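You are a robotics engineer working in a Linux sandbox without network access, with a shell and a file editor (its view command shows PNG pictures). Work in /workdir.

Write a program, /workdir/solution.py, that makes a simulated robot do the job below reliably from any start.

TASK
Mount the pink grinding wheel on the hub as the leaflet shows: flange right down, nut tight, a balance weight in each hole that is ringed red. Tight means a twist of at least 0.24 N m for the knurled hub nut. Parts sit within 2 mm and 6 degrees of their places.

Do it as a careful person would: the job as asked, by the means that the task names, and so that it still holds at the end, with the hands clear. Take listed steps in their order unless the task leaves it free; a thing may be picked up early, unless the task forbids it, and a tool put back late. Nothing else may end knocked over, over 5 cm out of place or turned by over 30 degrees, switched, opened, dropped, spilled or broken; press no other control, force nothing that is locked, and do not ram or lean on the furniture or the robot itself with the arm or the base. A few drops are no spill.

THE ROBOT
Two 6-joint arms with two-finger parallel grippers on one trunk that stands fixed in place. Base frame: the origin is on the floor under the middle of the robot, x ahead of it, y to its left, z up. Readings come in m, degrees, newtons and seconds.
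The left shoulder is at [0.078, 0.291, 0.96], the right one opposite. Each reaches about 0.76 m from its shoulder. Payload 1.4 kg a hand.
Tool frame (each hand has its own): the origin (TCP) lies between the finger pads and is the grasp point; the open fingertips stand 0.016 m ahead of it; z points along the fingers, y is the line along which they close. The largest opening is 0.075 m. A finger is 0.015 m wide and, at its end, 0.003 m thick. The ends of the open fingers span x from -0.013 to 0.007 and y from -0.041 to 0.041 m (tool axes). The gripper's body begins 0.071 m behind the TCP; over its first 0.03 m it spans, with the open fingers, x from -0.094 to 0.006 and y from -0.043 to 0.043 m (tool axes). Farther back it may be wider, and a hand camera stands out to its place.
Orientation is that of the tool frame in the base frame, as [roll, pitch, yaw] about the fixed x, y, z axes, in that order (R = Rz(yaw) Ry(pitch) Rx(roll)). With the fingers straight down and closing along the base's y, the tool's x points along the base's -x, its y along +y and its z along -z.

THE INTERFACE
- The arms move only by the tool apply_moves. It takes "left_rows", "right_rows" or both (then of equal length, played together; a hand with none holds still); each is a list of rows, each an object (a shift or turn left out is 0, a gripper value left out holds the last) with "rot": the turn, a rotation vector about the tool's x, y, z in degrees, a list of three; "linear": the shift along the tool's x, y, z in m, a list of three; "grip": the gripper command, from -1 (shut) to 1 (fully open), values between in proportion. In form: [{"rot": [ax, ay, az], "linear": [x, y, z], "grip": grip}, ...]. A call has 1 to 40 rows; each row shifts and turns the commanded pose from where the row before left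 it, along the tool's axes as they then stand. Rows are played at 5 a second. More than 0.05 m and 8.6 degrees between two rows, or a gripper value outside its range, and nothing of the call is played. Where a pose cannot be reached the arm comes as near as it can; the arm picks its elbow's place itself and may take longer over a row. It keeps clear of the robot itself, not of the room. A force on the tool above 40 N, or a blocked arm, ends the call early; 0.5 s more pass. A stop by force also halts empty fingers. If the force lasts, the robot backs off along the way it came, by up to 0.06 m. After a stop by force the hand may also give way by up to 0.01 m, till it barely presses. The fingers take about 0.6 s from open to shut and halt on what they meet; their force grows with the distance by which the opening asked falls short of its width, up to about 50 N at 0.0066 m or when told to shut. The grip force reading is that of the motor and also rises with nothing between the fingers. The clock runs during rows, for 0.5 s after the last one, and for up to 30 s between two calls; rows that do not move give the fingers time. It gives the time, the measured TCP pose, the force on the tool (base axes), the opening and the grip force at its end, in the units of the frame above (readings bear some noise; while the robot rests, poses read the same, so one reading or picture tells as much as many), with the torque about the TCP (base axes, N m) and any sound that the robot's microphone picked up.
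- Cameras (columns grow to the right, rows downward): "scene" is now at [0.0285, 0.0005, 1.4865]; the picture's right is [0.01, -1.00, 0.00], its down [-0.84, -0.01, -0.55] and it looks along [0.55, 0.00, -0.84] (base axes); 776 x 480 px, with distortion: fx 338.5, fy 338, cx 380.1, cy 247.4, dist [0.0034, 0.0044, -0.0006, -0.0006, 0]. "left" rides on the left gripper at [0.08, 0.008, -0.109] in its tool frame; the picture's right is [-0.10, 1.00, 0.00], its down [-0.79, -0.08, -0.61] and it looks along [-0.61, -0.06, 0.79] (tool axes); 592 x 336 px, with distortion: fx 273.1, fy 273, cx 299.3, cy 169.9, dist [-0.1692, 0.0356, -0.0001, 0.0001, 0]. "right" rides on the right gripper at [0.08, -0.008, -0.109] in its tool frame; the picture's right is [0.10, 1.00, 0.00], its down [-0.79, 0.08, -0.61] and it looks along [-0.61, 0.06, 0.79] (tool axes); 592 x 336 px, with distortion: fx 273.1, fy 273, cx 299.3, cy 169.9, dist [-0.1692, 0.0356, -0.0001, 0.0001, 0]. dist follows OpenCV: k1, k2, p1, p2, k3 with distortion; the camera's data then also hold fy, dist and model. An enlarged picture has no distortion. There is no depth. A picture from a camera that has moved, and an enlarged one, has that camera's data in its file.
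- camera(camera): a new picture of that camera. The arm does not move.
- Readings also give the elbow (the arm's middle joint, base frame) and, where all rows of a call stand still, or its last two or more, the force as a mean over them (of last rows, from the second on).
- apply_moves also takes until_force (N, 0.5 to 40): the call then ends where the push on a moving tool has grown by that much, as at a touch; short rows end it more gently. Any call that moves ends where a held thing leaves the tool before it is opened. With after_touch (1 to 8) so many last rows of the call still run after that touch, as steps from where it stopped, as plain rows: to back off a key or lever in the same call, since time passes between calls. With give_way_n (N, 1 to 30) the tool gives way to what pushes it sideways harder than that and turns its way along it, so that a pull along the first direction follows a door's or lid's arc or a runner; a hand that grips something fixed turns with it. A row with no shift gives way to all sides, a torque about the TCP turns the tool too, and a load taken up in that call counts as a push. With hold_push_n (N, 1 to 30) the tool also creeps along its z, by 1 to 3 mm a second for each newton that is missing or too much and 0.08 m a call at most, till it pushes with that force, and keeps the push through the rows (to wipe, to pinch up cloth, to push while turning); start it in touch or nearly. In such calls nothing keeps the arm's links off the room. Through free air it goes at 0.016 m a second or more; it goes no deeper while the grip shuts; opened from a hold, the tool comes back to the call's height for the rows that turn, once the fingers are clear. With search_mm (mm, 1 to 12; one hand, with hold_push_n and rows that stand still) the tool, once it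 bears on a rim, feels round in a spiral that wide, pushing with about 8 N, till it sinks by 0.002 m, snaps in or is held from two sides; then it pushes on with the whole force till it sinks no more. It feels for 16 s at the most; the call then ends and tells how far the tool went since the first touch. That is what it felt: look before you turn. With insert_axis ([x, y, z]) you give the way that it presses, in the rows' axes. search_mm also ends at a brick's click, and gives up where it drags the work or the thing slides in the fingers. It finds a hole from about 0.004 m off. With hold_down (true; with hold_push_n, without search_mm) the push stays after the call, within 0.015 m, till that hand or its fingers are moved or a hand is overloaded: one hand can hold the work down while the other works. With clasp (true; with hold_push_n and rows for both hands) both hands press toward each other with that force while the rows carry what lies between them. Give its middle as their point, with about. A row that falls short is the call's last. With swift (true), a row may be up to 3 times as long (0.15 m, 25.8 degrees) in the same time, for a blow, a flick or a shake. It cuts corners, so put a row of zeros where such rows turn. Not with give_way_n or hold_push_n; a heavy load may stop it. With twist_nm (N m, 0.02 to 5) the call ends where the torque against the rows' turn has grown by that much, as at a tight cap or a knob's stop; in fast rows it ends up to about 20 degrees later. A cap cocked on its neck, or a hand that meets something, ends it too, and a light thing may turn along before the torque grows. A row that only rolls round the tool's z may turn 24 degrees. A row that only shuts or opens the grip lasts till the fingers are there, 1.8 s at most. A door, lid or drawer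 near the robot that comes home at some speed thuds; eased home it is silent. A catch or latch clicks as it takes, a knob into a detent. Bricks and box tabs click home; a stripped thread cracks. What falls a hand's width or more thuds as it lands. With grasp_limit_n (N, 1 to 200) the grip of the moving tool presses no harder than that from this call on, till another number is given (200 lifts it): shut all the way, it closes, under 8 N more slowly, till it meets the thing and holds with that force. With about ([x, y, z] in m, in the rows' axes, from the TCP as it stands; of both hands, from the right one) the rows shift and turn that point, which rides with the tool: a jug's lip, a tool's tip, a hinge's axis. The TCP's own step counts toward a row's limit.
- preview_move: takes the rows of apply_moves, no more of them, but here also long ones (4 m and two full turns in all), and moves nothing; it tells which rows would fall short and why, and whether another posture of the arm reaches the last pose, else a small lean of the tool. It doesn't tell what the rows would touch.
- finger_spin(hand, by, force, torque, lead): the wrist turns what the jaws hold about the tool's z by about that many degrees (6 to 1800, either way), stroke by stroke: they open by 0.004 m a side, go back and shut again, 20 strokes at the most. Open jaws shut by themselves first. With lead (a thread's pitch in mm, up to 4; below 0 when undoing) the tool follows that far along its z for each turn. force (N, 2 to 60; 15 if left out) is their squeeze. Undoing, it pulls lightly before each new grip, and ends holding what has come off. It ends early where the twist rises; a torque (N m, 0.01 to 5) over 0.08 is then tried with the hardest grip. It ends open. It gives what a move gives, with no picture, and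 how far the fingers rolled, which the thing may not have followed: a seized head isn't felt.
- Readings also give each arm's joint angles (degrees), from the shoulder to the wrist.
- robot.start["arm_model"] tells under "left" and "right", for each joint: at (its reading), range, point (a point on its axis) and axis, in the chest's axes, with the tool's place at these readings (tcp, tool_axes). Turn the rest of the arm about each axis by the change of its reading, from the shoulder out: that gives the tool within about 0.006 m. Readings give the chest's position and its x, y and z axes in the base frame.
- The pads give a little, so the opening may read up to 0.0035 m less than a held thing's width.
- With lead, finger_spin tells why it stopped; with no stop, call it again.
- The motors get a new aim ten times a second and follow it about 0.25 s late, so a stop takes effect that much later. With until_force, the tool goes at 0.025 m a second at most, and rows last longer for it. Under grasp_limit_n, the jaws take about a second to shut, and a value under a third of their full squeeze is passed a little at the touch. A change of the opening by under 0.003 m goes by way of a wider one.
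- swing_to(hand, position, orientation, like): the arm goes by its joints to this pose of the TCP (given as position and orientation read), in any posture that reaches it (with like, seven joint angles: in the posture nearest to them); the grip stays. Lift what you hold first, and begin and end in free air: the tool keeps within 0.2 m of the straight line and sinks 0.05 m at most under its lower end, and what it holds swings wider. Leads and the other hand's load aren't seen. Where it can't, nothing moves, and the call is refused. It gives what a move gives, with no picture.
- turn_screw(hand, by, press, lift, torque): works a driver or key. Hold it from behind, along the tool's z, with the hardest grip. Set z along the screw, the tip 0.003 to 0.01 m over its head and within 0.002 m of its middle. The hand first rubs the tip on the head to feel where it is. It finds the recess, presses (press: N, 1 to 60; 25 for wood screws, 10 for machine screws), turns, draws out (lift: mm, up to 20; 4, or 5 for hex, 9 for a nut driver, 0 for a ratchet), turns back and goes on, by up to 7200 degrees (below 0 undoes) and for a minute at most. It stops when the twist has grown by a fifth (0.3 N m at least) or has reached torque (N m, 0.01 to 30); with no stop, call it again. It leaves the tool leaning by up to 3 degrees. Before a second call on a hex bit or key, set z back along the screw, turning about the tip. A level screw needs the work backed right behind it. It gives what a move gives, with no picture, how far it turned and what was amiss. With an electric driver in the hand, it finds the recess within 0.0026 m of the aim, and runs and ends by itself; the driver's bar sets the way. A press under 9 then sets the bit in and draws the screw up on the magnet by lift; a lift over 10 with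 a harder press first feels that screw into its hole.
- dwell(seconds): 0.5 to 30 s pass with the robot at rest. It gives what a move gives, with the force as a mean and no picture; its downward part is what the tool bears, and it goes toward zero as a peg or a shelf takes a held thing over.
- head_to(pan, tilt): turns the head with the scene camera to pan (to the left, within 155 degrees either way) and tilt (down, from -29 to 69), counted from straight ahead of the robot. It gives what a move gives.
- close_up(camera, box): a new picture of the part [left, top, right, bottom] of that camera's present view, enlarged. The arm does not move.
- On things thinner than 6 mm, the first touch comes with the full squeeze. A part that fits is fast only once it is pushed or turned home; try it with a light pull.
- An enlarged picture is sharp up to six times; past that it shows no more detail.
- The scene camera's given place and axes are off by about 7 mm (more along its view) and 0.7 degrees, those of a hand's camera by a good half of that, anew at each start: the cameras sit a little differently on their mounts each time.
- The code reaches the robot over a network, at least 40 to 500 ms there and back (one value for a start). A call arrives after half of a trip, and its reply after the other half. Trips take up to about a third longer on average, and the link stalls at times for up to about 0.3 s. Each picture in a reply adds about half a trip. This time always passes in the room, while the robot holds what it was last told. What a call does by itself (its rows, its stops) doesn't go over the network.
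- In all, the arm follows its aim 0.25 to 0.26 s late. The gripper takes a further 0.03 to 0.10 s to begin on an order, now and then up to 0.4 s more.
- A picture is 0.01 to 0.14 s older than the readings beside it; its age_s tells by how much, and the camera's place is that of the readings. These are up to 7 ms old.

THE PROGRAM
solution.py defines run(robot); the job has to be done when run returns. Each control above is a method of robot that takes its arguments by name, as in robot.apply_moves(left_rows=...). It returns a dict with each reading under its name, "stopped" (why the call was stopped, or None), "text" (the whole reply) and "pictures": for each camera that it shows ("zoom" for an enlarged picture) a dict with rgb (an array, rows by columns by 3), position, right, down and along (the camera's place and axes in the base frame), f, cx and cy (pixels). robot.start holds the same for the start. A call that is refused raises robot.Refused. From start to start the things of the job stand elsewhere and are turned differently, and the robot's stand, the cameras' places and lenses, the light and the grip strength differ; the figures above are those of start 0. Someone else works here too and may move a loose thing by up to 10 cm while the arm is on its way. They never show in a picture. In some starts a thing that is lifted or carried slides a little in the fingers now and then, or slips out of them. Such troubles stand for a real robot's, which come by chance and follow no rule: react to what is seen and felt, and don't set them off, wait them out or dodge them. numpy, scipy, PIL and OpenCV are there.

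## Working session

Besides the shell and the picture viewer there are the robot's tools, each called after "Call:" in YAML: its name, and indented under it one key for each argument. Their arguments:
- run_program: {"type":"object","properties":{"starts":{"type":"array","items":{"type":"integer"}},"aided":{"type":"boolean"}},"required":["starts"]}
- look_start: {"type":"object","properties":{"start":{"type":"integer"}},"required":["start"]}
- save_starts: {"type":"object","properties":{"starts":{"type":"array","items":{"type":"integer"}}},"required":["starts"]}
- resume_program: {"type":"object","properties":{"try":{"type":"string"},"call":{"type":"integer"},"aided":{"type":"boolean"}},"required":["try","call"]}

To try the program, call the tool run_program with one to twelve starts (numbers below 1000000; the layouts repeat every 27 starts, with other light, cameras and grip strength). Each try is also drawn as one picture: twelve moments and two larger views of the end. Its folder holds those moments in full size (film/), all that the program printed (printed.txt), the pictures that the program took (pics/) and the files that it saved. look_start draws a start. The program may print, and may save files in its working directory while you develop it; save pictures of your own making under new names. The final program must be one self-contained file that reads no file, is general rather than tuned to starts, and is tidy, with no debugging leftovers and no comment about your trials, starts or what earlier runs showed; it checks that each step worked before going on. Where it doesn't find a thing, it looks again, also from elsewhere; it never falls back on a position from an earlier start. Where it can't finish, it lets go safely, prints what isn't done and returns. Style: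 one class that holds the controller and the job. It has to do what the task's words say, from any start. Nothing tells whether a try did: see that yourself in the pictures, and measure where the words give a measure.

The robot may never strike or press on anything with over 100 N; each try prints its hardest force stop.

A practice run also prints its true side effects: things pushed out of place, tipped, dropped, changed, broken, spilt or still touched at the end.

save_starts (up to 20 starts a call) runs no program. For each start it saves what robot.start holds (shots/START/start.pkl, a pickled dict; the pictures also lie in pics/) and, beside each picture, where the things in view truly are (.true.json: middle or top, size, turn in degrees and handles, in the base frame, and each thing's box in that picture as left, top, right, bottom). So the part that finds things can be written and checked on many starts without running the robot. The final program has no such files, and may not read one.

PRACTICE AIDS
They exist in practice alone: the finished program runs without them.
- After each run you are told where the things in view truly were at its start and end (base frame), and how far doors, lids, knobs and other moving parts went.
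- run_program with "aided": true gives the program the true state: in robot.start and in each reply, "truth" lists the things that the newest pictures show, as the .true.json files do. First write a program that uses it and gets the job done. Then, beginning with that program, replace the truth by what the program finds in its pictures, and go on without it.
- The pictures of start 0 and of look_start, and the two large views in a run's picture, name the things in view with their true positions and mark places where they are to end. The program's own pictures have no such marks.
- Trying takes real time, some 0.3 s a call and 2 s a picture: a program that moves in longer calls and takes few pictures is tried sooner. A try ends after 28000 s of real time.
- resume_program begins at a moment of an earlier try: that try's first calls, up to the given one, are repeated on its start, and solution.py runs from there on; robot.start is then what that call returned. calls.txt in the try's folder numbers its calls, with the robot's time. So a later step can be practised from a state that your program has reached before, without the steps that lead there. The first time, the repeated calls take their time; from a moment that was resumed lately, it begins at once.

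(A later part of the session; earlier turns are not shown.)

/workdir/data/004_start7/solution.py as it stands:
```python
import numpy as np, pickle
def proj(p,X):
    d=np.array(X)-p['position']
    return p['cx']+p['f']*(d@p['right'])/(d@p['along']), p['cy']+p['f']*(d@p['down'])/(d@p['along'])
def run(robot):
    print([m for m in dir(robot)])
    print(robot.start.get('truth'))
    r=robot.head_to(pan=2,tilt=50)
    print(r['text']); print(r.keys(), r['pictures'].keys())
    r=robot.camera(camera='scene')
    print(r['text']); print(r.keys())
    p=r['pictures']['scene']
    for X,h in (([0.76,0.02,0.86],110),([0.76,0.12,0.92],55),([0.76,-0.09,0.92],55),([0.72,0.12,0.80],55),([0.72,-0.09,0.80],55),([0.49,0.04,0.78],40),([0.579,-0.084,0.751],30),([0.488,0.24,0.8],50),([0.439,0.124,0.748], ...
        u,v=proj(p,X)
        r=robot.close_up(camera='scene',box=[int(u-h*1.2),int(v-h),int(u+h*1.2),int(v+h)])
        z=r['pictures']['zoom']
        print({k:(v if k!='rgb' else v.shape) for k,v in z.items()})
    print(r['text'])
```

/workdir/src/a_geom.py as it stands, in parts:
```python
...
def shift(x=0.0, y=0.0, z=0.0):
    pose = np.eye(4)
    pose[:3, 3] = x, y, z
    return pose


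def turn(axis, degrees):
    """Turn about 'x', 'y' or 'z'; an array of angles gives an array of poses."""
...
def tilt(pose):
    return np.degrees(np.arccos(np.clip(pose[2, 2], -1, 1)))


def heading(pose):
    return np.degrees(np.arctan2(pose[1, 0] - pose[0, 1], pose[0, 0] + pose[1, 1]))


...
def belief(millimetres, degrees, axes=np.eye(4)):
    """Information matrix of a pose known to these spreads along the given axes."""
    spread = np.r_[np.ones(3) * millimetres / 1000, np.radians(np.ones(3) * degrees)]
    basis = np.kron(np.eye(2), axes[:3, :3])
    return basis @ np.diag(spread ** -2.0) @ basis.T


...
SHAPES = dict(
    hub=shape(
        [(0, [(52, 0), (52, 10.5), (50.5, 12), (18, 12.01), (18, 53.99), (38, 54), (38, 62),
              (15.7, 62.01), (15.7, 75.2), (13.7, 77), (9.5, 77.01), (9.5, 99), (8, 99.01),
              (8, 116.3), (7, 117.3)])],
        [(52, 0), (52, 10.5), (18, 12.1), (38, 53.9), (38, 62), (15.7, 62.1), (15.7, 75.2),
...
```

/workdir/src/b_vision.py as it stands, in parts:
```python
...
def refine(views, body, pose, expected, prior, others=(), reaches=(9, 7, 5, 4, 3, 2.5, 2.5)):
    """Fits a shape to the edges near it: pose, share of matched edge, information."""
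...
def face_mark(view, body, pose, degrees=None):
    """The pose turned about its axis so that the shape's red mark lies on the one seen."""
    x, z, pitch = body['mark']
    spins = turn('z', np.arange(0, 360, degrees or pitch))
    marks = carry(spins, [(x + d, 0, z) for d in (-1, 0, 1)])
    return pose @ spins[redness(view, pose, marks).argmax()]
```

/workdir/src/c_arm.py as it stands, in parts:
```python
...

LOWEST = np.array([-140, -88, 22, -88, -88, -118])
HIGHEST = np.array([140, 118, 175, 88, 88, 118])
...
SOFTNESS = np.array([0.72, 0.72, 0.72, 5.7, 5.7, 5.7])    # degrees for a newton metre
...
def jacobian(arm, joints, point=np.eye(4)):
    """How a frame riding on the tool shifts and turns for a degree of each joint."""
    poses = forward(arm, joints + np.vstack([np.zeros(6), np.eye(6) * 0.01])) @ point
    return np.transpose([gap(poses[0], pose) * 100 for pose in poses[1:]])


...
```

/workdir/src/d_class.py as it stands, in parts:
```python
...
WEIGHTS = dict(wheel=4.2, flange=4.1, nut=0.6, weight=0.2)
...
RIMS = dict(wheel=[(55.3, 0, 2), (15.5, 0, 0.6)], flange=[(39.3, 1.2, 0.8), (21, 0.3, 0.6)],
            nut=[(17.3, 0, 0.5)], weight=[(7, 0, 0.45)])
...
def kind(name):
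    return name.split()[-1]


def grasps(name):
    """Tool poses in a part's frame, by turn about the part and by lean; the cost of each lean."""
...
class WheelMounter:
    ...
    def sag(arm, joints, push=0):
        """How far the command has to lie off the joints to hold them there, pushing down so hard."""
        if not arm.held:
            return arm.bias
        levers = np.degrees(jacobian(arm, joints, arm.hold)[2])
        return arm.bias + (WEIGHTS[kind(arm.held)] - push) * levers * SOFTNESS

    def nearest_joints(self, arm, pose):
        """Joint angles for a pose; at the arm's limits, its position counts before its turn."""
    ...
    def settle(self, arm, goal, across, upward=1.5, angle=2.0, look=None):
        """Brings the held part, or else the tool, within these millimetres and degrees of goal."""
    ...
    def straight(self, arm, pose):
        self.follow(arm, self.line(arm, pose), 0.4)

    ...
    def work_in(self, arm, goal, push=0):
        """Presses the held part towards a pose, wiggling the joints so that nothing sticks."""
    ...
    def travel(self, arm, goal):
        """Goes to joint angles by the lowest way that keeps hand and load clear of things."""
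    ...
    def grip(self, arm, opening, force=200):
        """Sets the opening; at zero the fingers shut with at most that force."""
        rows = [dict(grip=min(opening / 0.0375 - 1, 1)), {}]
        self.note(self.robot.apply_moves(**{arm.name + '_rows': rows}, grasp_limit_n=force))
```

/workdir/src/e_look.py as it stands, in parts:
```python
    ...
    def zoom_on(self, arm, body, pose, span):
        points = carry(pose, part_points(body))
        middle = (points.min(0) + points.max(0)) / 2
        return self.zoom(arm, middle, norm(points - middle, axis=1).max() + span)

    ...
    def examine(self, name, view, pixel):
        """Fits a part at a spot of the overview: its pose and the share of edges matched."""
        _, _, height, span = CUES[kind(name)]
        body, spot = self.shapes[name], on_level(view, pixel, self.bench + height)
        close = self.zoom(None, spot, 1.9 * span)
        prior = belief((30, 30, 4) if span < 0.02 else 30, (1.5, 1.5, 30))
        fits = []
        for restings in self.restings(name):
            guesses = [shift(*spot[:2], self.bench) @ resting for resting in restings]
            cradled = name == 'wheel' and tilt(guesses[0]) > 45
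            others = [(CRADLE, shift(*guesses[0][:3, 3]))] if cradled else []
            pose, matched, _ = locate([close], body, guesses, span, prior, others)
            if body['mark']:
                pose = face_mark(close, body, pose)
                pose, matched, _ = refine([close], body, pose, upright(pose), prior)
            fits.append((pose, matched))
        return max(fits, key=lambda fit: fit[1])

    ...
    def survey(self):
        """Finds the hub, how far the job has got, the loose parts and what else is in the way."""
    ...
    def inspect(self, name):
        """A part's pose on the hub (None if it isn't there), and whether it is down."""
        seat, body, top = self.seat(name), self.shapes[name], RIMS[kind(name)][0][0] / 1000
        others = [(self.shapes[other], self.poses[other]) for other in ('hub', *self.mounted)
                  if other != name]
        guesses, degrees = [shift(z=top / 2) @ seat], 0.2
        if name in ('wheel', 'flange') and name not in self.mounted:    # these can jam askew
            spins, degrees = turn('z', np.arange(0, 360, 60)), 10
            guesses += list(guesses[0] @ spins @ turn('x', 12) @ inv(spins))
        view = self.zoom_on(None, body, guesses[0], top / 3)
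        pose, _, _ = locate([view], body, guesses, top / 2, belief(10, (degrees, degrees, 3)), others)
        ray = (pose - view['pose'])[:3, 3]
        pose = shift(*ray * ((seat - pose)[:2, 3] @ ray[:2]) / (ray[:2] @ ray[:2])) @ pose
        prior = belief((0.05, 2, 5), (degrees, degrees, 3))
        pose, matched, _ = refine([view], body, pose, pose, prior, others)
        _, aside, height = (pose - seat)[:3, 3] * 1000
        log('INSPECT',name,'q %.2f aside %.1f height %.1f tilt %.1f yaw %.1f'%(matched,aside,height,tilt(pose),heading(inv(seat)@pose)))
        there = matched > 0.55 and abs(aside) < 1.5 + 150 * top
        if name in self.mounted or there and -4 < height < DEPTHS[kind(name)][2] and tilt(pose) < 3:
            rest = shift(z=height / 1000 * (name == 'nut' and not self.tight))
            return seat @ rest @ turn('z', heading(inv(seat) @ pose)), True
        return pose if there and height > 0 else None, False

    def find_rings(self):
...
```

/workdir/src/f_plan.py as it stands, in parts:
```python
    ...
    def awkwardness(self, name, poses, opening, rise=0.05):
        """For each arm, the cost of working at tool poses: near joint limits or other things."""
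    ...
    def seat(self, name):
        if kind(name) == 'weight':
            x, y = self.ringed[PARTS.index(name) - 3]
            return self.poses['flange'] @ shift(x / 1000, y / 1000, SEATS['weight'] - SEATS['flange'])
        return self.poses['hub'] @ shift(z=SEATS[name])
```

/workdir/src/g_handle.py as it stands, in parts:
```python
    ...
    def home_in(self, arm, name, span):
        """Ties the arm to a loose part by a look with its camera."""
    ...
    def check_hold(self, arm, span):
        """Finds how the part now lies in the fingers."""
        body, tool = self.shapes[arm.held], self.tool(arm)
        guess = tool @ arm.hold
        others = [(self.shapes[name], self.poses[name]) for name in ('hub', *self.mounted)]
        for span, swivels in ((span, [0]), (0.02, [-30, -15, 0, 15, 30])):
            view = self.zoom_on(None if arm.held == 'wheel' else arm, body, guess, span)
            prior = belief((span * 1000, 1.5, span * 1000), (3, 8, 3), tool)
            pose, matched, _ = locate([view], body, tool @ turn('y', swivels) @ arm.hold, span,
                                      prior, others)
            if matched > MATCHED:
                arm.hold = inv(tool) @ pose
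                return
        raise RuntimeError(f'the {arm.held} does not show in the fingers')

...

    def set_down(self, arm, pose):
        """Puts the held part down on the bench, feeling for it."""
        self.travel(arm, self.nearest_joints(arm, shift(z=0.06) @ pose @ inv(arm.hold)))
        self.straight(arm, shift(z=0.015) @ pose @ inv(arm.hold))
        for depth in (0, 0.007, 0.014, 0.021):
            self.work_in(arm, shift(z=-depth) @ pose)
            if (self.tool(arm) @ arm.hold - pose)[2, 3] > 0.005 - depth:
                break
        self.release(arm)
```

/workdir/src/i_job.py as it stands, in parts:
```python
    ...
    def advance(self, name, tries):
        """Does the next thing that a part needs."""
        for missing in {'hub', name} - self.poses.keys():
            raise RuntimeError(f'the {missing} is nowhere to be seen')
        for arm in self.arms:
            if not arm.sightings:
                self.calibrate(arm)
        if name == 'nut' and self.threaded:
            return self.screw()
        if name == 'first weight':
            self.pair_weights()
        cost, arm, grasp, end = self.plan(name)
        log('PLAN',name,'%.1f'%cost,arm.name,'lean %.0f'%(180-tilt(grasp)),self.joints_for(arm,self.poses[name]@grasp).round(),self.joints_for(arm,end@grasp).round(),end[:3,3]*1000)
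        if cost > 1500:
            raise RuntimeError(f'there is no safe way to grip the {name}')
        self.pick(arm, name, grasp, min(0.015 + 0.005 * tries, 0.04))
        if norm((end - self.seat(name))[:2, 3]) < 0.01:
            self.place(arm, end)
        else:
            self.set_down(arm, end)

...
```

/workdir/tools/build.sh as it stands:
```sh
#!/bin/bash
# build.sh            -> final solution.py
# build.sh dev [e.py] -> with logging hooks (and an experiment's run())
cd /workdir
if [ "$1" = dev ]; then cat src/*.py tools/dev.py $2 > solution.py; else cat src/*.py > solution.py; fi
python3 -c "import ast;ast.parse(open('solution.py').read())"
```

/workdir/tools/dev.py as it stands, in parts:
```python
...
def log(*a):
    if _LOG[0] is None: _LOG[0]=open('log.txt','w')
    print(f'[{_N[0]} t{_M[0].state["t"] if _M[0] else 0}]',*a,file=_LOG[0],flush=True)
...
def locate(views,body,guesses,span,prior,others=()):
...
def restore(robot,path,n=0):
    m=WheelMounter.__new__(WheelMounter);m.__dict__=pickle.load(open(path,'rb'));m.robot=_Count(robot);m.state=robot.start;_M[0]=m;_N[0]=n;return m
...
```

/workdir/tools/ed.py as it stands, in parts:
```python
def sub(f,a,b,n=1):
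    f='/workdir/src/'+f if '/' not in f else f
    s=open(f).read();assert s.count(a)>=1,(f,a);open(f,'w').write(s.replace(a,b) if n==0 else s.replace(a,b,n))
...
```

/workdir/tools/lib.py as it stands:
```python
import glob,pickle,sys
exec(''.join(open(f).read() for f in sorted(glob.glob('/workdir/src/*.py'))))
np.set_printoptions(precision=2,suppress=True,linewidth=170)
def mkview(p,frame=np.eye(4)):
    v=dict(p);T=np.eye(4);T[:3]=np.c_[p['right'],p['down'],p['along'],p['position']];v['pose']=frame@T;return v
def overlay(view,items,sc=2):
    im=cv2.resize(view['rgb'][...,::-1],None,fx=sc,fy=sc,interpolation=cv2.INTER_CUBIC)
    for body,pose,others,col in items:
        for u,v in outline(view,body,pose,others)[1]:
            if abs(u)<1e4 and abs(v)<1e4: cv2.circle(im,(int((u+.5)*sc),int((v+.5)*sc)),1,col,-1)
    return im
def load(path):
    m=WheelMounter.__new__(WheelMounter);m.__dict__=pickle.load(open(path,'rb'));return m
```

```bash
cd /workdir; cat > /tmp/h1.py <<'E'
exec(open('tools/lib.py').read())
import re,json,os
num=lambda s:np.array([float(x) for x in re.findall(r'-?\d+\.?\d*',s)])
D={}
for d in sorted(glob.glob('runs/03[689]_start*')+glob.glob('runs/042_start*')):
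    L=open(d+'/log.txt').read().split('\n')
    hs=[l for l in L if 'fit hub' in l and float(l.split(' q ')[1][:4])>.45]
    if not hs: continue
    n=int(num(hs[0])[0]);p=f'{d}/pics/{n:03d}_zoom'
    if not os.path.exists(p+'.png'): continue
    v=json.load(open(p+'.json'));v['rgb']=cv2.imread(p+'.png')[...,::-1].copy();v=mkview(v)
    at=num(hs[0].split(' at ')[1])[:3]/1000
    ws=[l for l in L if 'fit wheel' in l and float(l.split(' q ')[1][:4])>.45]
    D[int(d.split('start')[1])]=(v,at,num(ws[0].split(' at ')[1])[:3])
pickle.dump(D,open('data/hubs.pkl','wb'));print(len(D))
for s,(v,at,w) in D.items():
    ray=at-v['pose'][:3,3];ray/=norm(ray);out=[]
    prior=belief(30,(1.5,1.5,30))
    for dd in(-.012,-.006,0,.006,.012):
        P=face_mark(v,SHAPES['hub'],shift(*at+ray*dd)@turn('z',180))
        Q,q,_=refine([v],SHAPES['hub'],P,P,prior)
        out.append('%5.1f/%.2f/%.1f'%(Q[2,3]*1000-w[2]+74,q,tilt(Q)))
    print(s,*out)
E
python3 /tmp/h1.py
```

```text
35
0   1.3/0.84/0.6   1.3/0.82/0.6   1.2/0.82/0.6   1.0/0.82/0.6   0.9/0.82/0.6
1  -6.1/0.84/0.8  -6.3/0.84/0.8  -6.4/0.85/0.8  -6.3/0.85/0.8  -6.5/0.84/0.8
10  -0.7/0.86/0.4  -0.7/0.86/0.5  -0.8/0.86/0.4  -0.8/0.86/0.4  -0.8/0.86/0.4
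11  10.2/0.00/0.0   5.1/0.00/0.0  -0.1/0.00/0.0  -5.3/0.00/0.0 -10.4/0.00/0.0
13  -7.6/0.81/1.5  -7.7/0.80/1.5  -7.8/0.80/1.6  -7.9/0.80/1.6  -7.8/0.80/1.6
14  11.2/0.00/0.0   6.1/0.00/0.0   1.0/0.00/0.0  -4.1/0.00/0.0  -9.2/0.00/0.0
3  -1.3/0.82/1.0  -1.2/0.82/1.0  -1.3/0.82/1.0  -1.3/0.83/1.0  -1.4/0.82/1.0
5  -3.9/0.80/1.3  -3.8/0.80/1.3  -4.1/0.81/1.3  -4.1/0.80/1.3  -4.1/0.80/1.3
12  -5.1/0.83/0.7  -5.3/0.83/0.7  -5.7/0.83/0.7  -5.8/0.83/0.7  -5.7/0.83/0.7
15   9.1/0.00/0.0   3.9/0.00/0.0  -1.2/0.00/0.0  -6.3/0.00/0.0 -11.5/0.00/0.0
17   0.2/0.70/0.9   0.2/0.70/0.9   0.3/0.70/0.9   0.2/0.70/0.9   0.2/0.71/0.9
19  -0.4/0.66/0.6  -0.3/0.67/0.6  -0.3/0.66/0.6   0.0/0.67/0.6   0.1/0.67/0.6
2   1.8/0.80/0.1   1.8/0.79/0.1   1.8/0.80/0.1   1.7/0.79/0.1   1.8/0.79/0.1
21  10.4/0.00/0.0   5.4/0.00/0.0   0.4/0.00/0.0  -4.6/0.00/0.0  -9.6/0.00/0.0
23   9.9/0.44/0.0   4.9/0.44/0.0  -0.2/0.44/0.0  -5.2/0.41/0.0 -10.4/0.44/0.0
4  -4.9/0.70/0.9  -5.0/0.71/0.9  -5.7/0.71/1.1  -5.8/0.71/1.2  -5.8/0.71/1.1
6  -1.2/0.76/1.4  -5.8/0.82/1.6  -1.0/0.76/1.4 -18.2/0.67/0.7  -7.9/0.79/1.5
7  12.5/0.00/0.0   7.4/0.00/0.0   2.3/0.00/0.0  -2.8/0.00/0.0  -7.9/0.00/0.0
8   5.0/0.79/0.9   4.8/0.79/0.9   4.4/0.79/0.9   4.0/0.79/0.8 -10.2/0.69/1.4
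9   1.0/0.82/0.9   0.9/0.81/0.9   0.8/0.81/0.9   0.6/0.82/0.9   0.4/0.82/0.9
20  -0.3/0.84/0.2  -0.3/0.84/0.1  -0.3/0.84/0.1  -0.4/0.84/0.1  -0.4/0.84/0.1
24  -7.9/0.81/1.6  -8.1/0.80/1.6  -7.9/0.80/1.6  -8.0/0.81/1.6  -8.4/0.80/1.6
26  -2.8/0.76/1.1  -3.1/0.76/1.2  -3.2/0.76/1.2  -3.2/0.77/1.1  -3.8/0.78/1.2
29   1.2/0.81/0.1   1.3/0.80/0.1   1.2/0.81/0.1   1.2/0.81/0.1   1.3/0.80/0.1
30  -3.4/0.81/1.6  -3.5/0.81/1.6  -3.7/0.80/1.6  -3.7/0.81/1.6  -4.1/0.81/1.7
31   1.0/0.86/0.9   1.0/0.86/0.9   1.1/0.86/0.9   1.0/0.85/0.9   1.0/0.86/0.9
35   1.5/0.86/0.4   1.6/0.86/0.4   1.4/0.86/0.4   1.5/0.86/0.4   1.5/0.86/0.4
39   9.8/0.60/1.0   8.2/0.54/0.8   7.0/0.53/0.7   8.8/0.57/0.9   5.2/0.53/0.6
44   2.6/0.66/0.7   2.4/0.66/0.7   2.5/0.66/0.7   1.5/0.65/0.6   1.8/0.67/0.6
47   4.6/0.80/0.8   4.6/0.80/0.8  -2.1/0.81/0.6  -2.1/0.80/0.6   4.5/0.79/0.8
48  12.8/0.00/0.0   7.8/0.00/0.0   2.8/0.00/0.0  -2.2/0.00/0.0  -7.2/0.00/0.0
49  10.3/0.00/0.0   5.3/0.00/0.0   0.3/0.00/0.0  -4.7/0.00/0.0  -9.7/0.00/0.0
51  -3.9/0.83/1.1  -4.3/0.83/1.2  -4.1/0.83/1.2  -4.1/0.84/1.1  -4.0/0.84/1.1
52  -4.0/0.85/0.5  -4.2/0.84/0.5  -4.2/0.84/0.5  -4.3/0.84/0.5  -4.4/0.84/0.5
53 -10.9/0.72/1.5 -11.1/0.72/1.5 -11.2/0.73/1.5 -11.4/0.72/1.5 -11.6/0.73/1.5
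```

```bash
cd /workdir; for s in 036_start11 036_start13 039_start24 036_start1; do grep 'fit ' runs/$s/log.txt | head -9 | cut -c1-130; grep -A3 PLACE runs/$s/log.txt | grep -m1 'fit hub'; grep -A8 -m1 'SIGHT' runs/$s/log.txt | grep -m1 'fit hub'; ls runs/$s/pics | sed -n 7,12p | tr '\n' ' '; echo; done
```

```text
[6 t10.1]   fit hub q 0.22 d [ -6.8  -3.4 -44.7  -1.4   0.7   1.3] at [561.6 383.1 705.3] tilt 1.6
[7 t10.1]   fit hub q 0.79 d [15.8  0.6 -9.6 -0.1 -0.2 -0.1] at [447.2 149.  740.4] tilt 0.2
[8 t10.1]   fit wheel q 0.25 d [ -8.   -6.7 -27.4  -6.4  -6.7   0.2] at [439.  142.4 810.6] tilt 9.4
[9 t10.1]   fit wheel q 0.92 d [ 10.3 -12.9   0.1   0.1  -0.4  35.7] at [535.  359.1 814.5] tilt 89.5
[9 t10.1]   fit wheel q 0.35 d [  2.3 -18.5  61.2  -0.7   1.9  -1.3] at [527.  353.5 809.6] tilt 2.0
[10 t10.1]   fit flange q 0.83 d [-1.1 31.9  0.9 -0.1 -0.2  2.5] at [554.6  74.6 741.3] tilt 0.2
[11 t10.1]   fit nut q 0.74 d [-1.7  2.6 -0.9  0.   0.7 -0.1] at [383.2  23.3 739.4] tilt 0.7
[12 t10.1]   fit weight q 0.76 d [ 0.3 -0.9 -0.2 -0.3 -0.4  0. ] at [ 318.  -110.1  740.2] tilt 0.5
[12 t10.1]   fit weight q 0.32 d [  1.9   4.    0.2   0.    0.2 -21.4] at [ 305.6 -105.2  746.5] tilt 90.2
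[44 t81.5]   fit hub q 0.79 d [-4.6 -0.1 -2.  -0.2  0.3 -0.2] at [442.6 148.9 738.4] tilt 0.3
[46 t81.5]   fit hub q 0.78 d [-0.1  0.   0.1  0.   0.   0. ] at [447.1 149.  740.4] tilt 0.2
005_scene.json 005_scene.png 006_zoom.json 006_zoom.png 007_zoom.json 007_zoom.png 
[6 t9.8]   fit hub q 0.77 d [ 25.    5.6 -24.5  -0.1   0.3  -0.2] at [452.7 150.2 725.5] tilt 0.3
[7 t9.8]   fit wheel q 0.23 d [-10.2  -5.1 -33.6   9.6  -2.    0.1] at [442.9 145.2 789.5] tilt 9.7
[8 t9.8]   fit wheel q 0.89 d [ -5.7 -17.   -1.4   0.3  -0.1 152.8] at [418.4 334.  798.1] tilt 89.8
[8 t9.8]   fit wheel q 0.14 d [ 15.7 -26.7 -24.8  -0.1  -1.5  -0.1] at [439.7 324.3 708.7] tilt 1.5
[9 t9.8]   fit flange q 0.84 d [ 21.4 -21.8   1.2  -0.2   0.3   0.3] at [553.5  -6.2 726.7] tilt 0.3
[10 t9.8]   fit nut q 0.81 d [-2.6  4.6  0.7 -0.4  0.3  1. ] at [301.8  65.1 726.2] tilt 0.5
[11 t9.8]   fit weight q 0.70 d [-0.2  0.4 -0.7  0.2  0.1 -0. ] at [299.7   0.2 724.8] tilt 0.2
[11 t9.8]   fit weight q 0.28 d [-0.8  0.2  0.2  0.  -0.1  0.7] at [285.1   0.1 731.7] tilt 89.9
[12 t9.8]   fit weight q 0.68 d [-0.9 -0.1 -0.5 -0.2  0.   0. ] at [ 327.8 -109.9  725. ] tilt 0.2
[45 t78.9]   fit hub q 0.83 d [ 3.3 -4.5 -2.  -0.4 -0.   0.5] at [456.1 145.7 723.5] tilt 0.6
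[47 t78.9]   fit hub q 0.80 d [-0.1 -0.1  0.2  0.  -0.1  0. ] at [452.7 150.1 725.6] tilt 0.2
005_scene.json 005_scene.png 006_zoom.json 006_zoom.png 007_zoom.json 007_zoom.png 
[6 t10.0]   fit hub q 0.77 d [ 51.8  21.5 -24.2   0.1   0.4  -1. ] at [545.9 104.4 725.8] tilt 0.4
[7 t10.0]   fit wheel q 0.23 d [-12.8  -4.3 -32.5   7.6  -3.5  -0.5] at [533.6  99.9 790.8] tilt 8.3
[8 t10.0]   fit wheel q 0.91 d [ -8.7 -15.9  -0.2   0.4  -0.1 142.4] at [476.3 255.3 799.5] tilt 89.7
[8 t10.0]   fit wheel q 0.15 d [ 15.7 -28.9 -42.2  -0.   -0.6   1.1] at [500.7 242.3 691.5] tilt 0.6
[9 t10.0]   fit flange q 0.84 d [12.8 27.1  1.3  0.   0.1 18.7] at [603.7 -48.4 727. ] tilt 0.1
[10 t10.0]   fit nut q 0.65 d [-4.5  1.1  4.6  0.4 -0.   0. ] at [429.5 -20.8 730.4] tilt 0.4
[11 t10.0]   fit weight q 0.62 d [ 0.9 -0.  -1.6 -0.  -0.3  0.1] at [389.7 -99.6 724.1] tilt 0.3
[11 t10.0]   fit weight q 0.31 d [  2.2   3.4  -0.3   0.    0.1 -15.1] at [377.  -96.2 731.5] tilt 90.1
[12 t10.0]   fit weight q 0.72 d [ 0.9 -0.8 -0.5 -0.   0.   0. ] at [ 426.3 -203.9  725.2] tilt 0.0
005_scene.json 005_scene.png 006_zoom.json 006_zoom.png 007_zoom.json 007_zoom.png 
[6 t8.2]   fit hub q 0.80 d [ 26.3  10.2 -13.8   0.2  -0.3  -0.4] at [559.4 157.1 736.2] tilt 0.4
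[7 t8.2]   fit wheel q 0.23 d [ -9.   -6.3 -28.3  -6.1  -9.6  -0. ] at [550.  150.5 805.5] tilt 11.5
[8 t8.2]   fit wheel q 0.90 d [ -6.3 -14.8  -0.3  -0.3   0.1 147.6] at [537.2 337.6 809.9] tilt 90.2
[8 t8.2]   fit wheel q 0.18 d [ 18.6 -21.5 -20.2   1.1   0.4   1.7] at [562.1 330.8 724. ] tilt 1.2
[9 t8.2]   fit flange q 0.84 d [28.1  6.3  3.4  0.1 -0.3 12.1] at [655.7 -65.2 739.6] tilt 0.3
[10 t8.2]   fit nut q 0.79 d [-1.9 -0.6  0.2 -0.4  0.8  0.9] at [420.5  99.5 736.4] tilt 0.9
[11 t8.2]   fit weight q 0.61 d [ 1.3 -0.4 -1.6  0.3 -0.6 -0.2] at [405.  -84.2 734.6] tilt 0.7
[11 t8.2]   fit weight q 0.34 d [  2.9   2.5  -0.4   0.    0.2 -13.2] at [392.6 -81.3 741.9] tilt 90.2
[12 t8.2]   fit weight q 0.70 d [ 1.2  0.2 -0.9  0.3 -0.6  0. ] at [446.3 -43.9 735.3] tilt 0.7
[46 t79.6]   fit hub q 0.78 d [ 2.6 -4.2 -1.7 -0.8 -0.2  0.2] at [562.1 152.9 734.5] tilt 0.8
[48 t79.6]   fit hub q 0.77 d [-0.1 -0.   0.1 -0.  -0.  -0.2] at [559.3 157.  736.3] tilt 0.4
005_scene.json 005_scene.png 006_zoom.json 006_zoom.png 007_zoom.json 007_zoom.png 
```

```bash
cd /workdir; sed -i 's/{n:03d}_zoom/{n+1:03d}_zoom/' /tmp/h1.py; python3 /tmp/h1.py
```

```text
35
0   2.2/0.83/0.2   2.2/0.83/0.2   2.2/0.83/0.2   2.2/0.83/0.2   2.2/0.83/0.2
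1   0.3/0.78/0.4   0.4/0.78/0.4   0.3/0.79/0.4   0.3/0.78/0.4   0.4/0.78/0.4
10   1.3/0.88/0.1   1.3/0.88/0.1   1.3/0.89/0.1   1.3/0.89/0.1   1.3/0.89/0.1
11  -0.1/0.79/0.2  -0.1/0.79/0.2  -0.2/0.79/0.2  -0.2/0.78/0.2  -0.1/0.78/0.2
13   1.5/0.76/0.3   1.2/0.77/0.3   1.4/0.77/0.3   1.5/0.76/0.3   1.3/0.77/0.3
14   0.9/0.83/0.1   0.9/0.83/0.1   1.0/0.83/0.1   0.9/0.83/0.1   0.9/0.83/0.1
3   3.0/0.81/0.4   3.0/0.81/0.4   3.0/0.81/0.4   2.9/0.80/0.4   3.0/0.80/0.4
5  -3.1/0.87/1.3  -3.1/0.87/1.3  -3.1/0.87/1.3  -3.1/0.87/1.3  -3.1/0.87/1.3
12  -0.2/0.83/0.6  -0.2/0.83/0.6  -0.2/0.83/0.6  -0.2/0.83/0.6  -0.3/0.83/0.6
15  -1.2/0.76/0.0  -1.2/0.76/0.0  -1.2/0.76/0.0  -1.2/0.76/0.0  -1.2/0.76/0.0
17   0.0/0.76/0.9   0.0/0.76/0.8   0.0/0.76/0.9  -0.0/0.76/0.9  -0.0/0.75/0.9
19  -0.5/0.76/0.7  -0.5/0.77/0.7  -0.5/0.76/0.7  -0.6/0.76/0.7  -0.5/0.76/0.7
2   0.8/0.87/0.2   0.8/0.88/0.2   0.8/0.87/0.2   0.8/0.87/0.2   0.8/0.87/0.2
21   0.4/0.86/1.2   0.4/0.87/1.2   0.4/0.86/1.2   0.4/0.87/1.2   0.4/0.86/1.2
23  -0.7/0.77/0.3  -0.7/0.77/0.3  -0.7/0.77/0.3  -0.7/0.76/0.3  -0.7/0.77/0.3
4   1.7/0.74/0.4   1.7/0.74/0.4   1.7/0.74/0.4   1.7/0.74/0.4   1.7/0.74/0.4
6  -0.2/0.77/1.2  -0.1/0.77/1.2  -0.2/0.77/1.2  -0.2/0.76/1.2  -0.3/0.77/1.2
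7   2.3/0.83/0.5   2.3/0.83/0.5   2.3/0.83/0.5   2.3/0.83/0.5   2.3/0.83/0.5
8   1.7/0.87/1.2   1.7/0.87/1.2   1.7/0.87/1.2   1.7/0.87/1.2   1.7/0.87/1.2
9   4.9/0.78/0.5   4.8/0.78/0.5   4.8/0.78/0.5   4.9/0.78/0.5   4.8/0.78/0.5
20   0.8/0.87/0.4   0.8/0.87/0.4   0.8/0.87/0.4   0.8/0.87/0.4   0.8/0.87/0.4
24   0.3/0.77/0.4   0.2/0.77/0.4   0.3/0.77/0.4   0.3/0.77/0.4   0.3/0.77/0.4
26   4.5/0.76/1.2   4.5/0.75/1.2   4.4/0.76/1.2   4.4/0.76/1.2   4.4/0.75/1.2
29   0.9/0.82/0.1   0.9/0.82/0.1   0.9/0.82/0.1   0.9/0.82/0.1   0.9/0.82/0.1
30   1.4/0.73/0.9   1.4/0.72/0.9   1.5/0.73/0.9   1.4/0.73/0.9   1.4/0.73/0.9
31   0.4/0.88/1.0   0.4/0.87/1.0   0.4/0.87/1.0   0.4/0.87/1.0   0.4/0.87/1.0
35   2.6/0.88/0.4   2.6/0.88/0.4   2.6/0.88/0.4   2.6/0.88/0.4   2.6/0.88/0.4
39   0.4/0.75/0.1   0.4/0.75/0.1   0.4/0.75/0.1   0.4/0.75/0.1   0.3/0.76/0.1
44   1.5/0.81/0.5   1.5/0.80/0.5   1.5/0.80/0.5   1.5/0.80/0.5   1.5/0.80/0.5
47   3.2/0.83/0.7   3.1/0.83/0.7   3.2/0.83/0.7   3.1/0.83/0.7   3.1/0.83/0.7
48   2.8/0.84/0.6   2.8/0.84/0.6   2.8/0.85/0.6   2.8/0.84/0.6   2.8/0.84/0.6
49   0.2/0.75/0.1   0.2/0.75/0.1   0.2/0.75/0.1   0.2/0.75/0.1   0.2/0.74/0.1
51   2.3/0.81/0.1   2.3/0.81/0.1   2.3/0.81/0.1   2.4/0.81/0.1   2.3/0.81/0.1
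52   1.2/0.82/1.0   1.2/0.82/1.0   1.3/0.82/1.0   1.2/0.82/1.0   1.2/0.82/1.0
53  -6.7/0.73/1.0  -6.5/0.73/1.0  -6.6/0.73/1.0  -6.7/0.73/1.0  -6.8/0.73/1.0
```

```bash
cd /workdir; cat > /tmp/h2.py <<'E'
exec(open('tools/lib.py').read())
D=pickle.load(open('data/hubs.pkl','rb'))
v,at,w=D[53];prior=belief(30,(1.5,1.5,30));H=SHAPES['hub']
P=face_mark(v,H,shift(*at)@turn('z',180));print(heading(P))
Q=P
for r in (9,7,5,4,3,2.5,2.5):
    Q,q,_=refine([v],H,Q,P,prior,reaches=(r,));print(r,Q[:3,3]*1000,q,tilt(Q))
A=Q
Q=P
for r in (3,2.5,2.5,2,2):
    Q,q,_=refine([v],H,Q,P,prior,reaches=(r,));print(r,Q[:3,3]*1000,q,tilt(Q))
v2=dict(v,rgb=np.uint8(255*(v['rgb']/255.)**.6))
cv2.imwrite('/tmp/a.png',np.hstack([overlay(v2,[(H,X,(),(0,255,0))],3)[200:1250,780:1560] for X in (A,Q)]))
E
python3 /tmp/h2.py
```

```text
-178.00000000000003
9 [567.35 110.41 734.05] 0.6783927 0.8346742797976426
7 [567.18 110.37 734.26] 0.6942341 0.8502065381946453
5 [567.34 110.38 733.97] 0.7049222 0.900102678794796
4 [567.28 110.37 734.07] 0.72419846 0.9031759847615745
3 [567.3  110.37 734.04] 0.7270658 0.9261506457352843
2.5 [567.29 110.37 734.05] 0.7248411 0.9407558986747877
2.5 [567.36 110.38 733.93] 0.7295886 0.956021375070966
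3 [564.14 109.73 740.15] 0.74244297 0.48048116916352324
2.5 [564.02 109.67 740.38] 0.7336246 0.5403652344408404
2.5 [563.95 109.66 740.51] 0.7398444 0.5661411590914218
2 [563.79 109.63 740.82] 0.7300672 0.6033110515717163
2 [563.68 109.62 741.01] 0.7408022 0.6189732468690889
```

View /tmp/a.png

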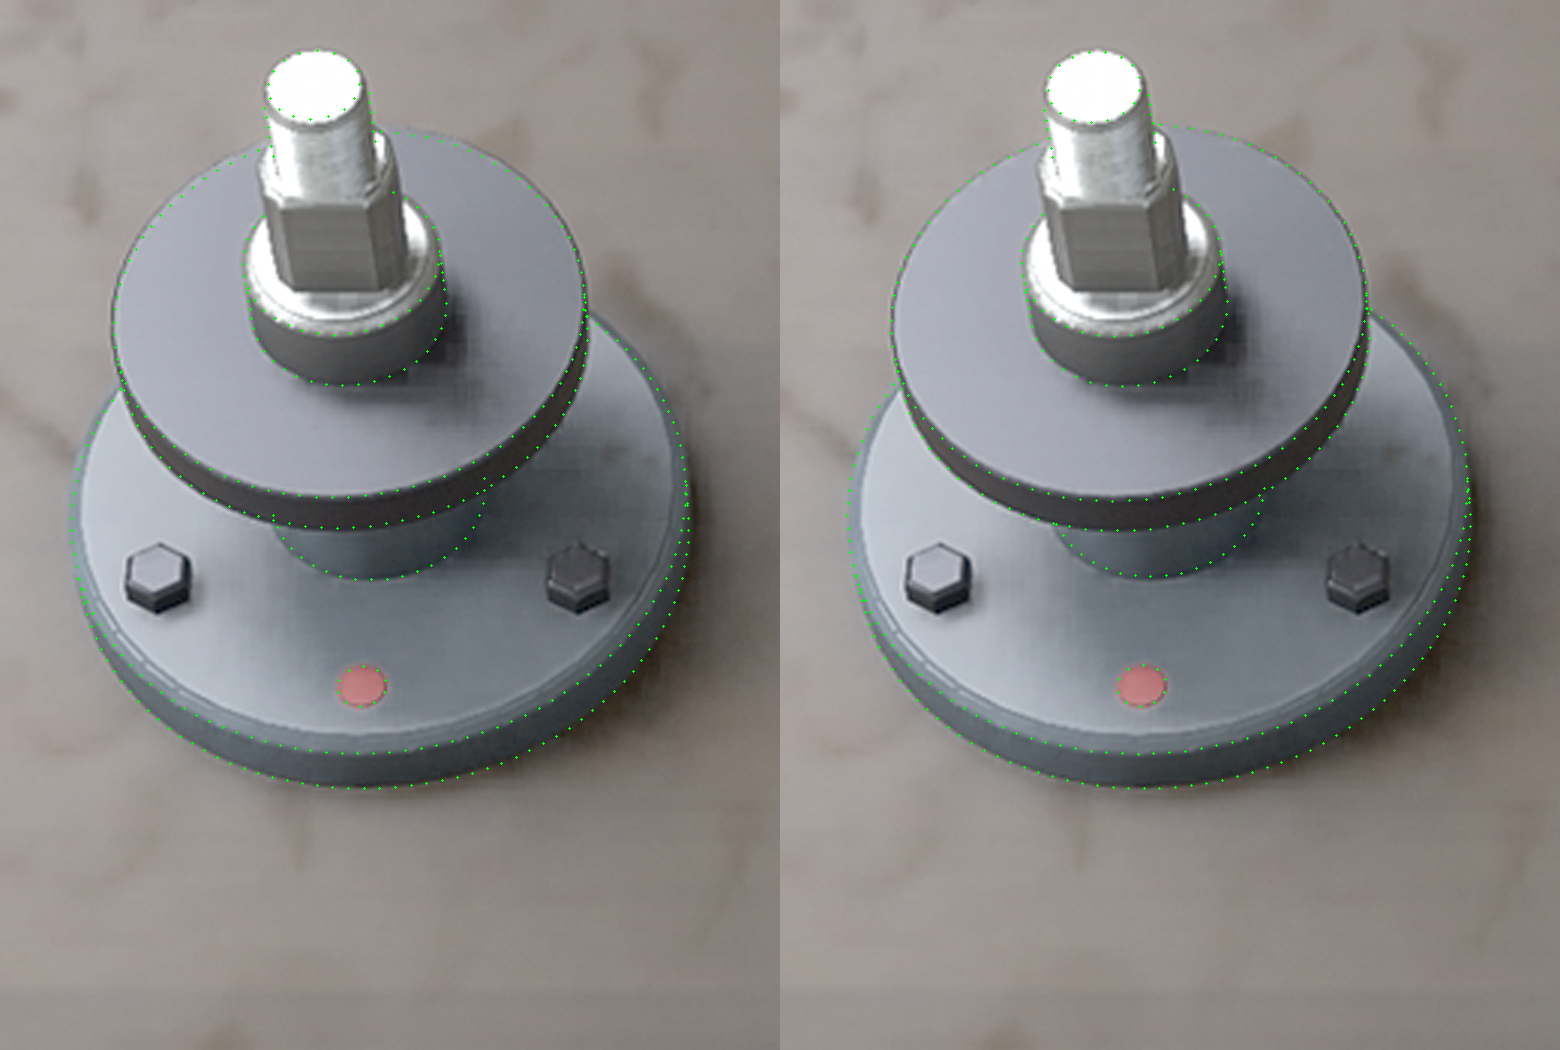

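```bash
cd /workdir
cp runs/042_start30/cp0114_wheel.pkl data/cp/s30_114.pkl; cp runs/042_start29/cp0564_first.pkl data/cp/s29_564.pkl;  cp runs/042_start51/cp0798_first.pkl data/cp/s51_798.pkl; cp runs/042_start51/cp0920_second.pkl data/cp/s51_920.pkl; cp runs/042_start29/cp1138_second.pkl data/cp/s29_1138.pkl
python3 - <<'E'
exec(open('tools/ed.py').read())
sub('src/c_arm.py','-88, 22, -88','-88, 30, -88')
sub('src/d_class.py','''        if not arm.held:
            return arm.bias
        levers = np.degrees(jacobian(arm, joints, arm.hold)[2])
        return arm.bias + (WEIGHTS[kind(arm.held)] - push) * levers * SOFTNESS
''','''        load = (WEIGHTS[kind(arm.held)] if arm.held else 0) - push
        return arm.bias + load * np.degrees(jacobian(arm, joints, arm.hold)[2]) * SOFTNESS
''')
sub('src/g_handle.py','''        for span, swivels in ((span, [0]), (0.02, [-30, -15, 0, 15, 30])):
            view = self.zoom_on(None if arm.held == 'wheel' else arm, body, guess, span)
''','''        cameras = [None, arm] if arm.held == 'wheel' else [arm]    # the hand sees the wheel edge on
        for span, swivels in ((span, [0]), (0.02, [-30, -15, 0, 15, 30])):
            views = [self.zoom_on(camera, body, guess, span) for camera in cameras]
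''')
sub('src/g_handle.py',"locate([view], body, tool @ turn('y', swivels)","locate(views, body, tool @ turn('y', swivels)")
sub('src/g_handle.py','''    def set_down(self''','''    def press_home(self, name):
        """Presses on a part that has jammed askew, with a fingertip on either side of the shaft."""
        pose, (options, lean_costs) = self.poses[name], grasps('nut')
        tools = shift(*pose[:3, 3] + (0, 0, 0.018)) @ options
        uphill = np.abs(tools[..., :2, 1] @ pose[:2, 2]) / (norm(pose[:2, 2]) + 0.01)
        costs = self.awkwardness(name, tools, 0.056) + lean_costs - 5 * uphill
        side, i, j = np.unravel_index(costs.argmin(), costs.shape)
        arm, tool = self.arms[side], tools[i, j]
        self.grip(arm, 0.056)
        self.travel(arm, self.nearest_joints(arm, shift(z=0.06) @ tool))
        self.home_in(arm, name, 0.02)
        self.settle(arm, shift(z=0.05) @ tool, 3, 5)
        self.settle(arm, tool, 3, 3, look=lambda: self.home_in(arm, name, 0.008))
        self.work_in(arm, tool, 5)
        self.straight(arm, shift(z=0.06) @ tool)

    def set_down(self''')
sub('src/i_job.py','''        if name == 'first weight':
''','''        away = (self.poses[name] - self.seat(name))[:3, 3] * 1000
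        if name in ('wheel', 'flange') and norm(away) < RIMS[name][-1][0] - 2 and tries % 3:
            return self.press_home(name)
        if name == 'first weight':
''')
sub('src/e_look.py','''        return pose if there and height > 0 else None, False
''','''        if body['mark']:
            pose = face_mark(view, body, pose, 3)
        return pose if there and height > 0 else None, False
''')
E
cat tools/plan_test.py; python3 tools/plan_test.py 2>&1 | cut -c1-200
```

```text
exec(open('/workdir/tools/lib.py').read())
sys.path.insert(0,'/workdir/tools');from lay import layout
def make(s):
    L=layout(s);m=WheelMounter(SimpleNamespace(start=pickle.load(open(f'/workdir/shots/{s}/start.pkl','rb'))));m.bench=.74
    at=lambda c:shift(c[0],c[1],.74)
    m.poses={'hub':at(L['hub'])@turn('z',L['block_yaw']-90),'wheel':shift(*L['wheel'])@turn('z',L['wheel_yaw']+90)@turn('y',90),'flange':at(L['flange'])@turn('z',L['flange_yaw']-90),'nut':at(L['nut'])}
    for n,w in zip(PARTS[3:],L['weights']): m.poses[n]=at(w)
    m.clutter=[(x,y,.028,.784) for x,y,_ in carry(m.poses['wheel'],[(0,y,0) for y in(-.05,-.017,.017,.05)])]+[(L['block'][0],L['block'][1]+d,.026,.762) for d in(-.025,0,.025)]
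    x0=max(L['hub'][0]+.13,L['flange'][0]+.08,L['wheel'][0]+.1)
    m.clutter+=[(x0+.025+h/3,L['hub'][1]+y,.03,.78+h) for y in np.arange(-.2,.3,.04) for h in(0,.08,.16,.24)]
    m.ringed=[FLANGE_HOLES[3],FLANGE_HOLES[6]]
    return m
if __name__=='__main__':
  for s in range(27):
    try: m=make(s)
    except KeyError as e: print(s,'missing',e);continue
    out=[]
    for n in PARTS:
        if n not in m.poses: continue
        if n==PARTS[3]: m.pair_weights()
        c,a,G,E=m.plan(n)
        q1,q2=m.joints_for(a,m.poses[n]@G),m.joints_for(a,E@G)
        out.append('%s %s c%-5.3g m%3d/%3d '%(kind(n)[:2],a.name[0],c,margin(q1),margin(q2))+(str(q2[3:].astype(int)) if n=='wheel' else 'l%d'%(180-tilt(G)))+(' STOP%s'%E[:2,3] if E[2,3]<.75 else ''))
        m.poses[n]=m.seat(n)
    print(s,' | '.join(out),flush=True)
0 wh l c3.16  m 28/ 15 [-72 -71  81] | fl r c12.2  m 29/ 59 l30 STOP[ 0.37 -0.02] | nu l c2.14  m 66/ 46 l25 | we l c1.9   m 58/ 37 l25 | we r c9.14  m 56/ 53 l45
1 wh l c2.93  m 24/ 11 [-76 -65  83] | fl r c12.6  m 22/ 56 l40 STOP[0.4  0.01] | nu l c2.02  m 65/ 33 l20 | we r c11    m 44/ 18 l50 | we l c2.2   m 50/ 25 l25
2 wh l c2.95  m 25/ 10 [-77 -64  83] | fl r c23.6  m 11/ 16 l54 | nu l c2.06  m 61/ 36 l25 | we l c2.78  m 22/ 27 l30 | we r c9.33  m 60/ 31 l50
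3 wh l c5.24  m 42/  6 [-81 -76  77] | fl l c0.768 m 30/ 55 l20 | nu l c2.08  m 26/ 53 l20 | we l c4.14  m 22/ 20 l0 | we l c2.45  m 22/ 46 l30
4 wh l c2.11  m 31/ 13 [-74  69 -81] | fl r c2.02  m 25/ 29 l30 | nu l c2.02  m 65/ 36 l20 | we r c8.96  m 39/ 53 l45 | we l c1.99  m 21/ 37 l25
5 wh l c5.94  m  6/ 11 [-76  70 -81] | fl r c1.97  m 42/ 29 l30 | nu r c2.3   m 72/ 31 l30 | we l c1.9   m 57/ 37 l25 | we r c9     m 24/ 53 l45
6 wh l c3.16  m 17/ 12 [-75 -70  81] | fl r c1.65  m 22/ 31 l30 | nu l c2.02  m 64/ 36 l20 | we l c1.92  m 42/ 37 l25 | we r c9.02  m 55/ 53 l45
7 wh l c2.46  m 26/ 12 [-75 -68  82] | fl r c1.84  m 31/ 26 l30 | nu l c2.08  m 61/ 46 l25 | we l c1.94  m 26/ 37 l25 | we r c10.3  m 23/ 53 l45
8 wh l c3.43  m 18/ 16 [-71 -69  82] | fl r c14.3  m 21/ 19 l35 STOP[ 0.6  -0.21] | nu r c2.07  m 71/ 35 l25 | we l c1.87  m 28/ 31 l25 | we r c8.7   m 56/ 24 l45
9 wh l c3.02  m 17/ 12 [-75 -70  81] | fl r c11.6  m 26/ 68 l25 STOP[0.36 0.  ] | nu l c2.03  m 28/ 36 l20 | we l c1.9   m 48/ 37 l25 | we r c9.08  m 21/ 53 l45
10 wh l c3.02  m 28/ 19 [-68 -61  84] | fl r c9.55  m  6/ 10 l0 | nu r c2.02  m 57/ 36 l20 | we l c2.71  m 18/ 39 l35 | we r c8.34  m 52/ 27 l40
11 wh l c5.14  m 24/  6 [-81  77 -76] | fl l c1.64  m 21/ 40 l20 | nu l c2.01  m 71/ 53 l20 | we l c3.03  m 37/ 20 l0 | we l c2.01  m 62/ 43 l25
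12 wh l c11.2  m -2/ 12 [-75 -72  80] | fl r c2.06  m 41/ 30 l30 | nu l c2.02  m 71/ 36 l20 | we l c1.9   m 72/ 37 l25 | we r c9.29  m 34/ 53 l45
13 wh l c5.25  m 44/  6 [-81 -76  77] | fl l c1.73  m 25/ 64 l30 | nu l c2.01  m 45/ 53 l20 | we l c3.03  m 43/ 20 l0 | we l c2.01  m 61/ 43 l25
14 wh l c2.15  m 32/ 16 [-71  68 -82] | fl r c2     m 26/ 51 l35 | nu r c2.07  m 63/ 34 l25 | we l c1.86  m 51/ 31 l25 | we r c8.78  m 19/ 24 l45
15 wh l c6.42  m 47/  7 [-80 -76  77] | fl l c1.51  m 22/ 45 l20 | nu l c2.17  m 47/ 61 l25 | we l c3.03  m 42/ 20 l0 | we l c2.03  m 37/ 43 l25
16 wh l c2.29  m 31/ 12 [-75 -68  82] | fl r c2.02  m 38/ 29 l30 | nu l c2.04  m 66/ 36 l20 | we l c1.9   m 41/ 37 l25 | we r c9.17  m 30/ 53 l45
17 wh l c9.33  m  8/  8 [-79  74 -78] | fl r c14.5  m 15/ 61 l45 STOP[0.36 0.14] | nu l c2.06  m 33/ 56 l25 | we l c5.64  m 48/ 21 l10 | we l c2.09  m 59/ 36 l25
18 wh l c2.68  m 25/ 13 [-74 -68  82] | fl r c1.55  m 32/ 33 l30 | nu l c2.04  m 61/ 36 l20 | we l c1.91  m 42/ 37 l25 | we r c9.02  m 22/ 53 l45
19 wh l c6.77  m 18/  6 [-81 -76  77] | fl l c1.46  m 27/ 42 l25 | nu l c2.03  m 30/ 53 l20 | we l c3.03  m 31/ 20 l0 | we l c2.17  m 39/ 43 l25
20 wh l c2.36  m 30/ 14 [-73 -71  81] | fl r c11    m 26/ 65 l15 STOP[ 0.36 -0.06] | nu l c2.02  m 66/ 36 l20 | we l c1.94  m 39/ 37 l25 | we r c9.22  m 19/ 53 l45
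21 wh l c3.04  m 27/  8 [-79 -72  80] | fl r c12.9  m 14/ 70 l40 STOP[0.41 0.07] | nu l c2.01  m 59/ 47 l20 | we l c916   m-15/ 23 l5 | we r c9.48  m 52/ 21 l50
22 wh l c4.23  m 21/  8 [-79 -75  78] | fl l c1.5   m 16/ 58 l25 | nu l c2.01  m 46/ 48 l20 | we l c2.04  m 69/ 36 l25 | we l c5.67  m 32/ 21 l10
23 wh l c8.08  m 34/  5 [-82 -76  77] | fl l c2.6   m 19/ 26 l30 | nu l c2.03  m 26/ 53 l20 | we l c3.01  m 39/ 20 l0 | we l c2.02  m 31/ 43 l25
24 wh l c2.29  m 25/ 15 [-72 -67  82] | fl r c13    m 25/ 59 l35 STOP[0.39 0.06] | nu l c2.06  m 58/ 36 l25 | we l c2.42  m 56/ 27 l30 | we r c9.36  m 30/ 20 l45
25 wh l c4.58  m 16/ 12 [-75 -70  81] | fl r c1.62  m 21/ 31 l30 | nu l c2.03  m 36/ 36 l20 | we l c1.9   m 44/ 37 l25 | we r c9.2   m 52/ 53 l45
26 wh l c2.52  m 32/ 17 [-68  70 -81] | fl r c6.3   m 12/ 18 l50 | nu l c2.06  m 70/ 36 l25 | we r c9.33  m 48/ 31 l50 | we l c2.42  m 52/ 27 l30
```

```bash
cd /workdir; cat >> tools/dev.py <<'E'
def resume(robot):
    """Restores whichever saved checkpoint matches the present readings."""
    import glob
    def d(f):
        s=pickle.load(open(f,'rb')).get('state')
        return 1e9 if not s else abs(s['t']-robot.start['t'])/100+sum(norm(np.subtract(s[k],robot.start[k])) for k in('left_joint angles','right_joint angles'))
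    f=min(glob.glob('/workdir/data/cp/s*_[0-9]*.pkl'),key=d)
    m=restore(robot,f,int(f.split('_')[-1][:-4]));log('RESUMED',f,d(f));return m
E
cat > /tmp/e.py <<'E'
def run(robot):
    m=resume(robot)
    m.advance('wheel',1)
    m.survey()
E
tools/build.sh dev /tmp/e.py
```

```text
(no output)
```

Call:
resume_program:
  try: "042_start53"
  call: 13

```text
start 53: the program ran to its end; ended at 131 s after 87 calls; force stops 0; side effects: none; picture: runs/045_start53/film.png
truly, at the start (base frame, m): pink grinding wheel middle [0.412, 0.234, 0.814], turned -100.0 degrees; wheel flange middle [0.606, -0.024, 0.751], turned -9.0 degrees; balance weight middle [0.456, -0.044, 0.751], turned 53.0 degrees; balance weight middle [0.404, -0.109, 0.751], turned -25.0 degrees; knurled hub nut middle [0.421, 0.035, 0.748], turned 109.0 degrees; wheel cradle middle [0.412, 0.234, 0.762], turned -100.0 degrees; small beech block middle [0.492, -0.11, 0.751], turned -90.0 degrees
truly, at the end (base frame, m): pink grinding wheel middle [0.552, 0.1, 0.81], turned 23.0 degrees; wheel flange middle [0.606, -0.024, 0.751], turned -9.0 degrees; balance weight middle [0.456, -0.044, 0.751], turned 53.0 degrees; balance weight middle [0.404, -0.109, 0.751], turned -25.0 degrees; knurled hub nut middle [0.421, 0.035, 0.748], turned 109.0 degrees
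```

Call:
resume_program:
  try: "042_start30"
  call: 114

```text
start 30: the program ran to its end; ended at 191 s after 20 calls; force stops 0; side effects: none; picture: runs/046_start30/film.png
truly, at the start (base frame, m): pink grinding wheel middle [0.438, 0.369, 0.814], turned -112.0 degrees; wheel flange middle [0.492, -0.018, 0.751], turned -120.0 degrees; balance weight middle [0.405, 0.004, 0.751], turned 131.0 degrees; balance weight middle [0.475, -0.126, 0.751], turned 36.0 degrees; knurled hub nut middle [0.267, 0.153, 0.748], turned -83.0 degrees; wheel cradle middle [0.438, 0.369, 0.762], turned -112.0 degrees; leaflet middle [0.669, 0.239, 0.873], turned -91.0 degrees; small beech block middle [0.392, -0.06, 0.751], turned -90.0 degrees
truly, at the end (base frame, m): pink grinding wheel middle [0.452, 0.15, 0.81], turned 133.0 degrees; wheel flange middle [0.492, -0.018, 0.751], turned -120.0 degrees; balance weight middle [0.405, 0.004, 0.751], turned 131.0 degrees; balance weight middle [0.475, -0.126, 0.751], turned 36.0 degrees; knurled hub nut middle [0.267, 0.153, 0.748], turned -83.0 degrees; wheel cradle middle [0.439, 0.369, 0.762], turned -112.0 degrees
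```

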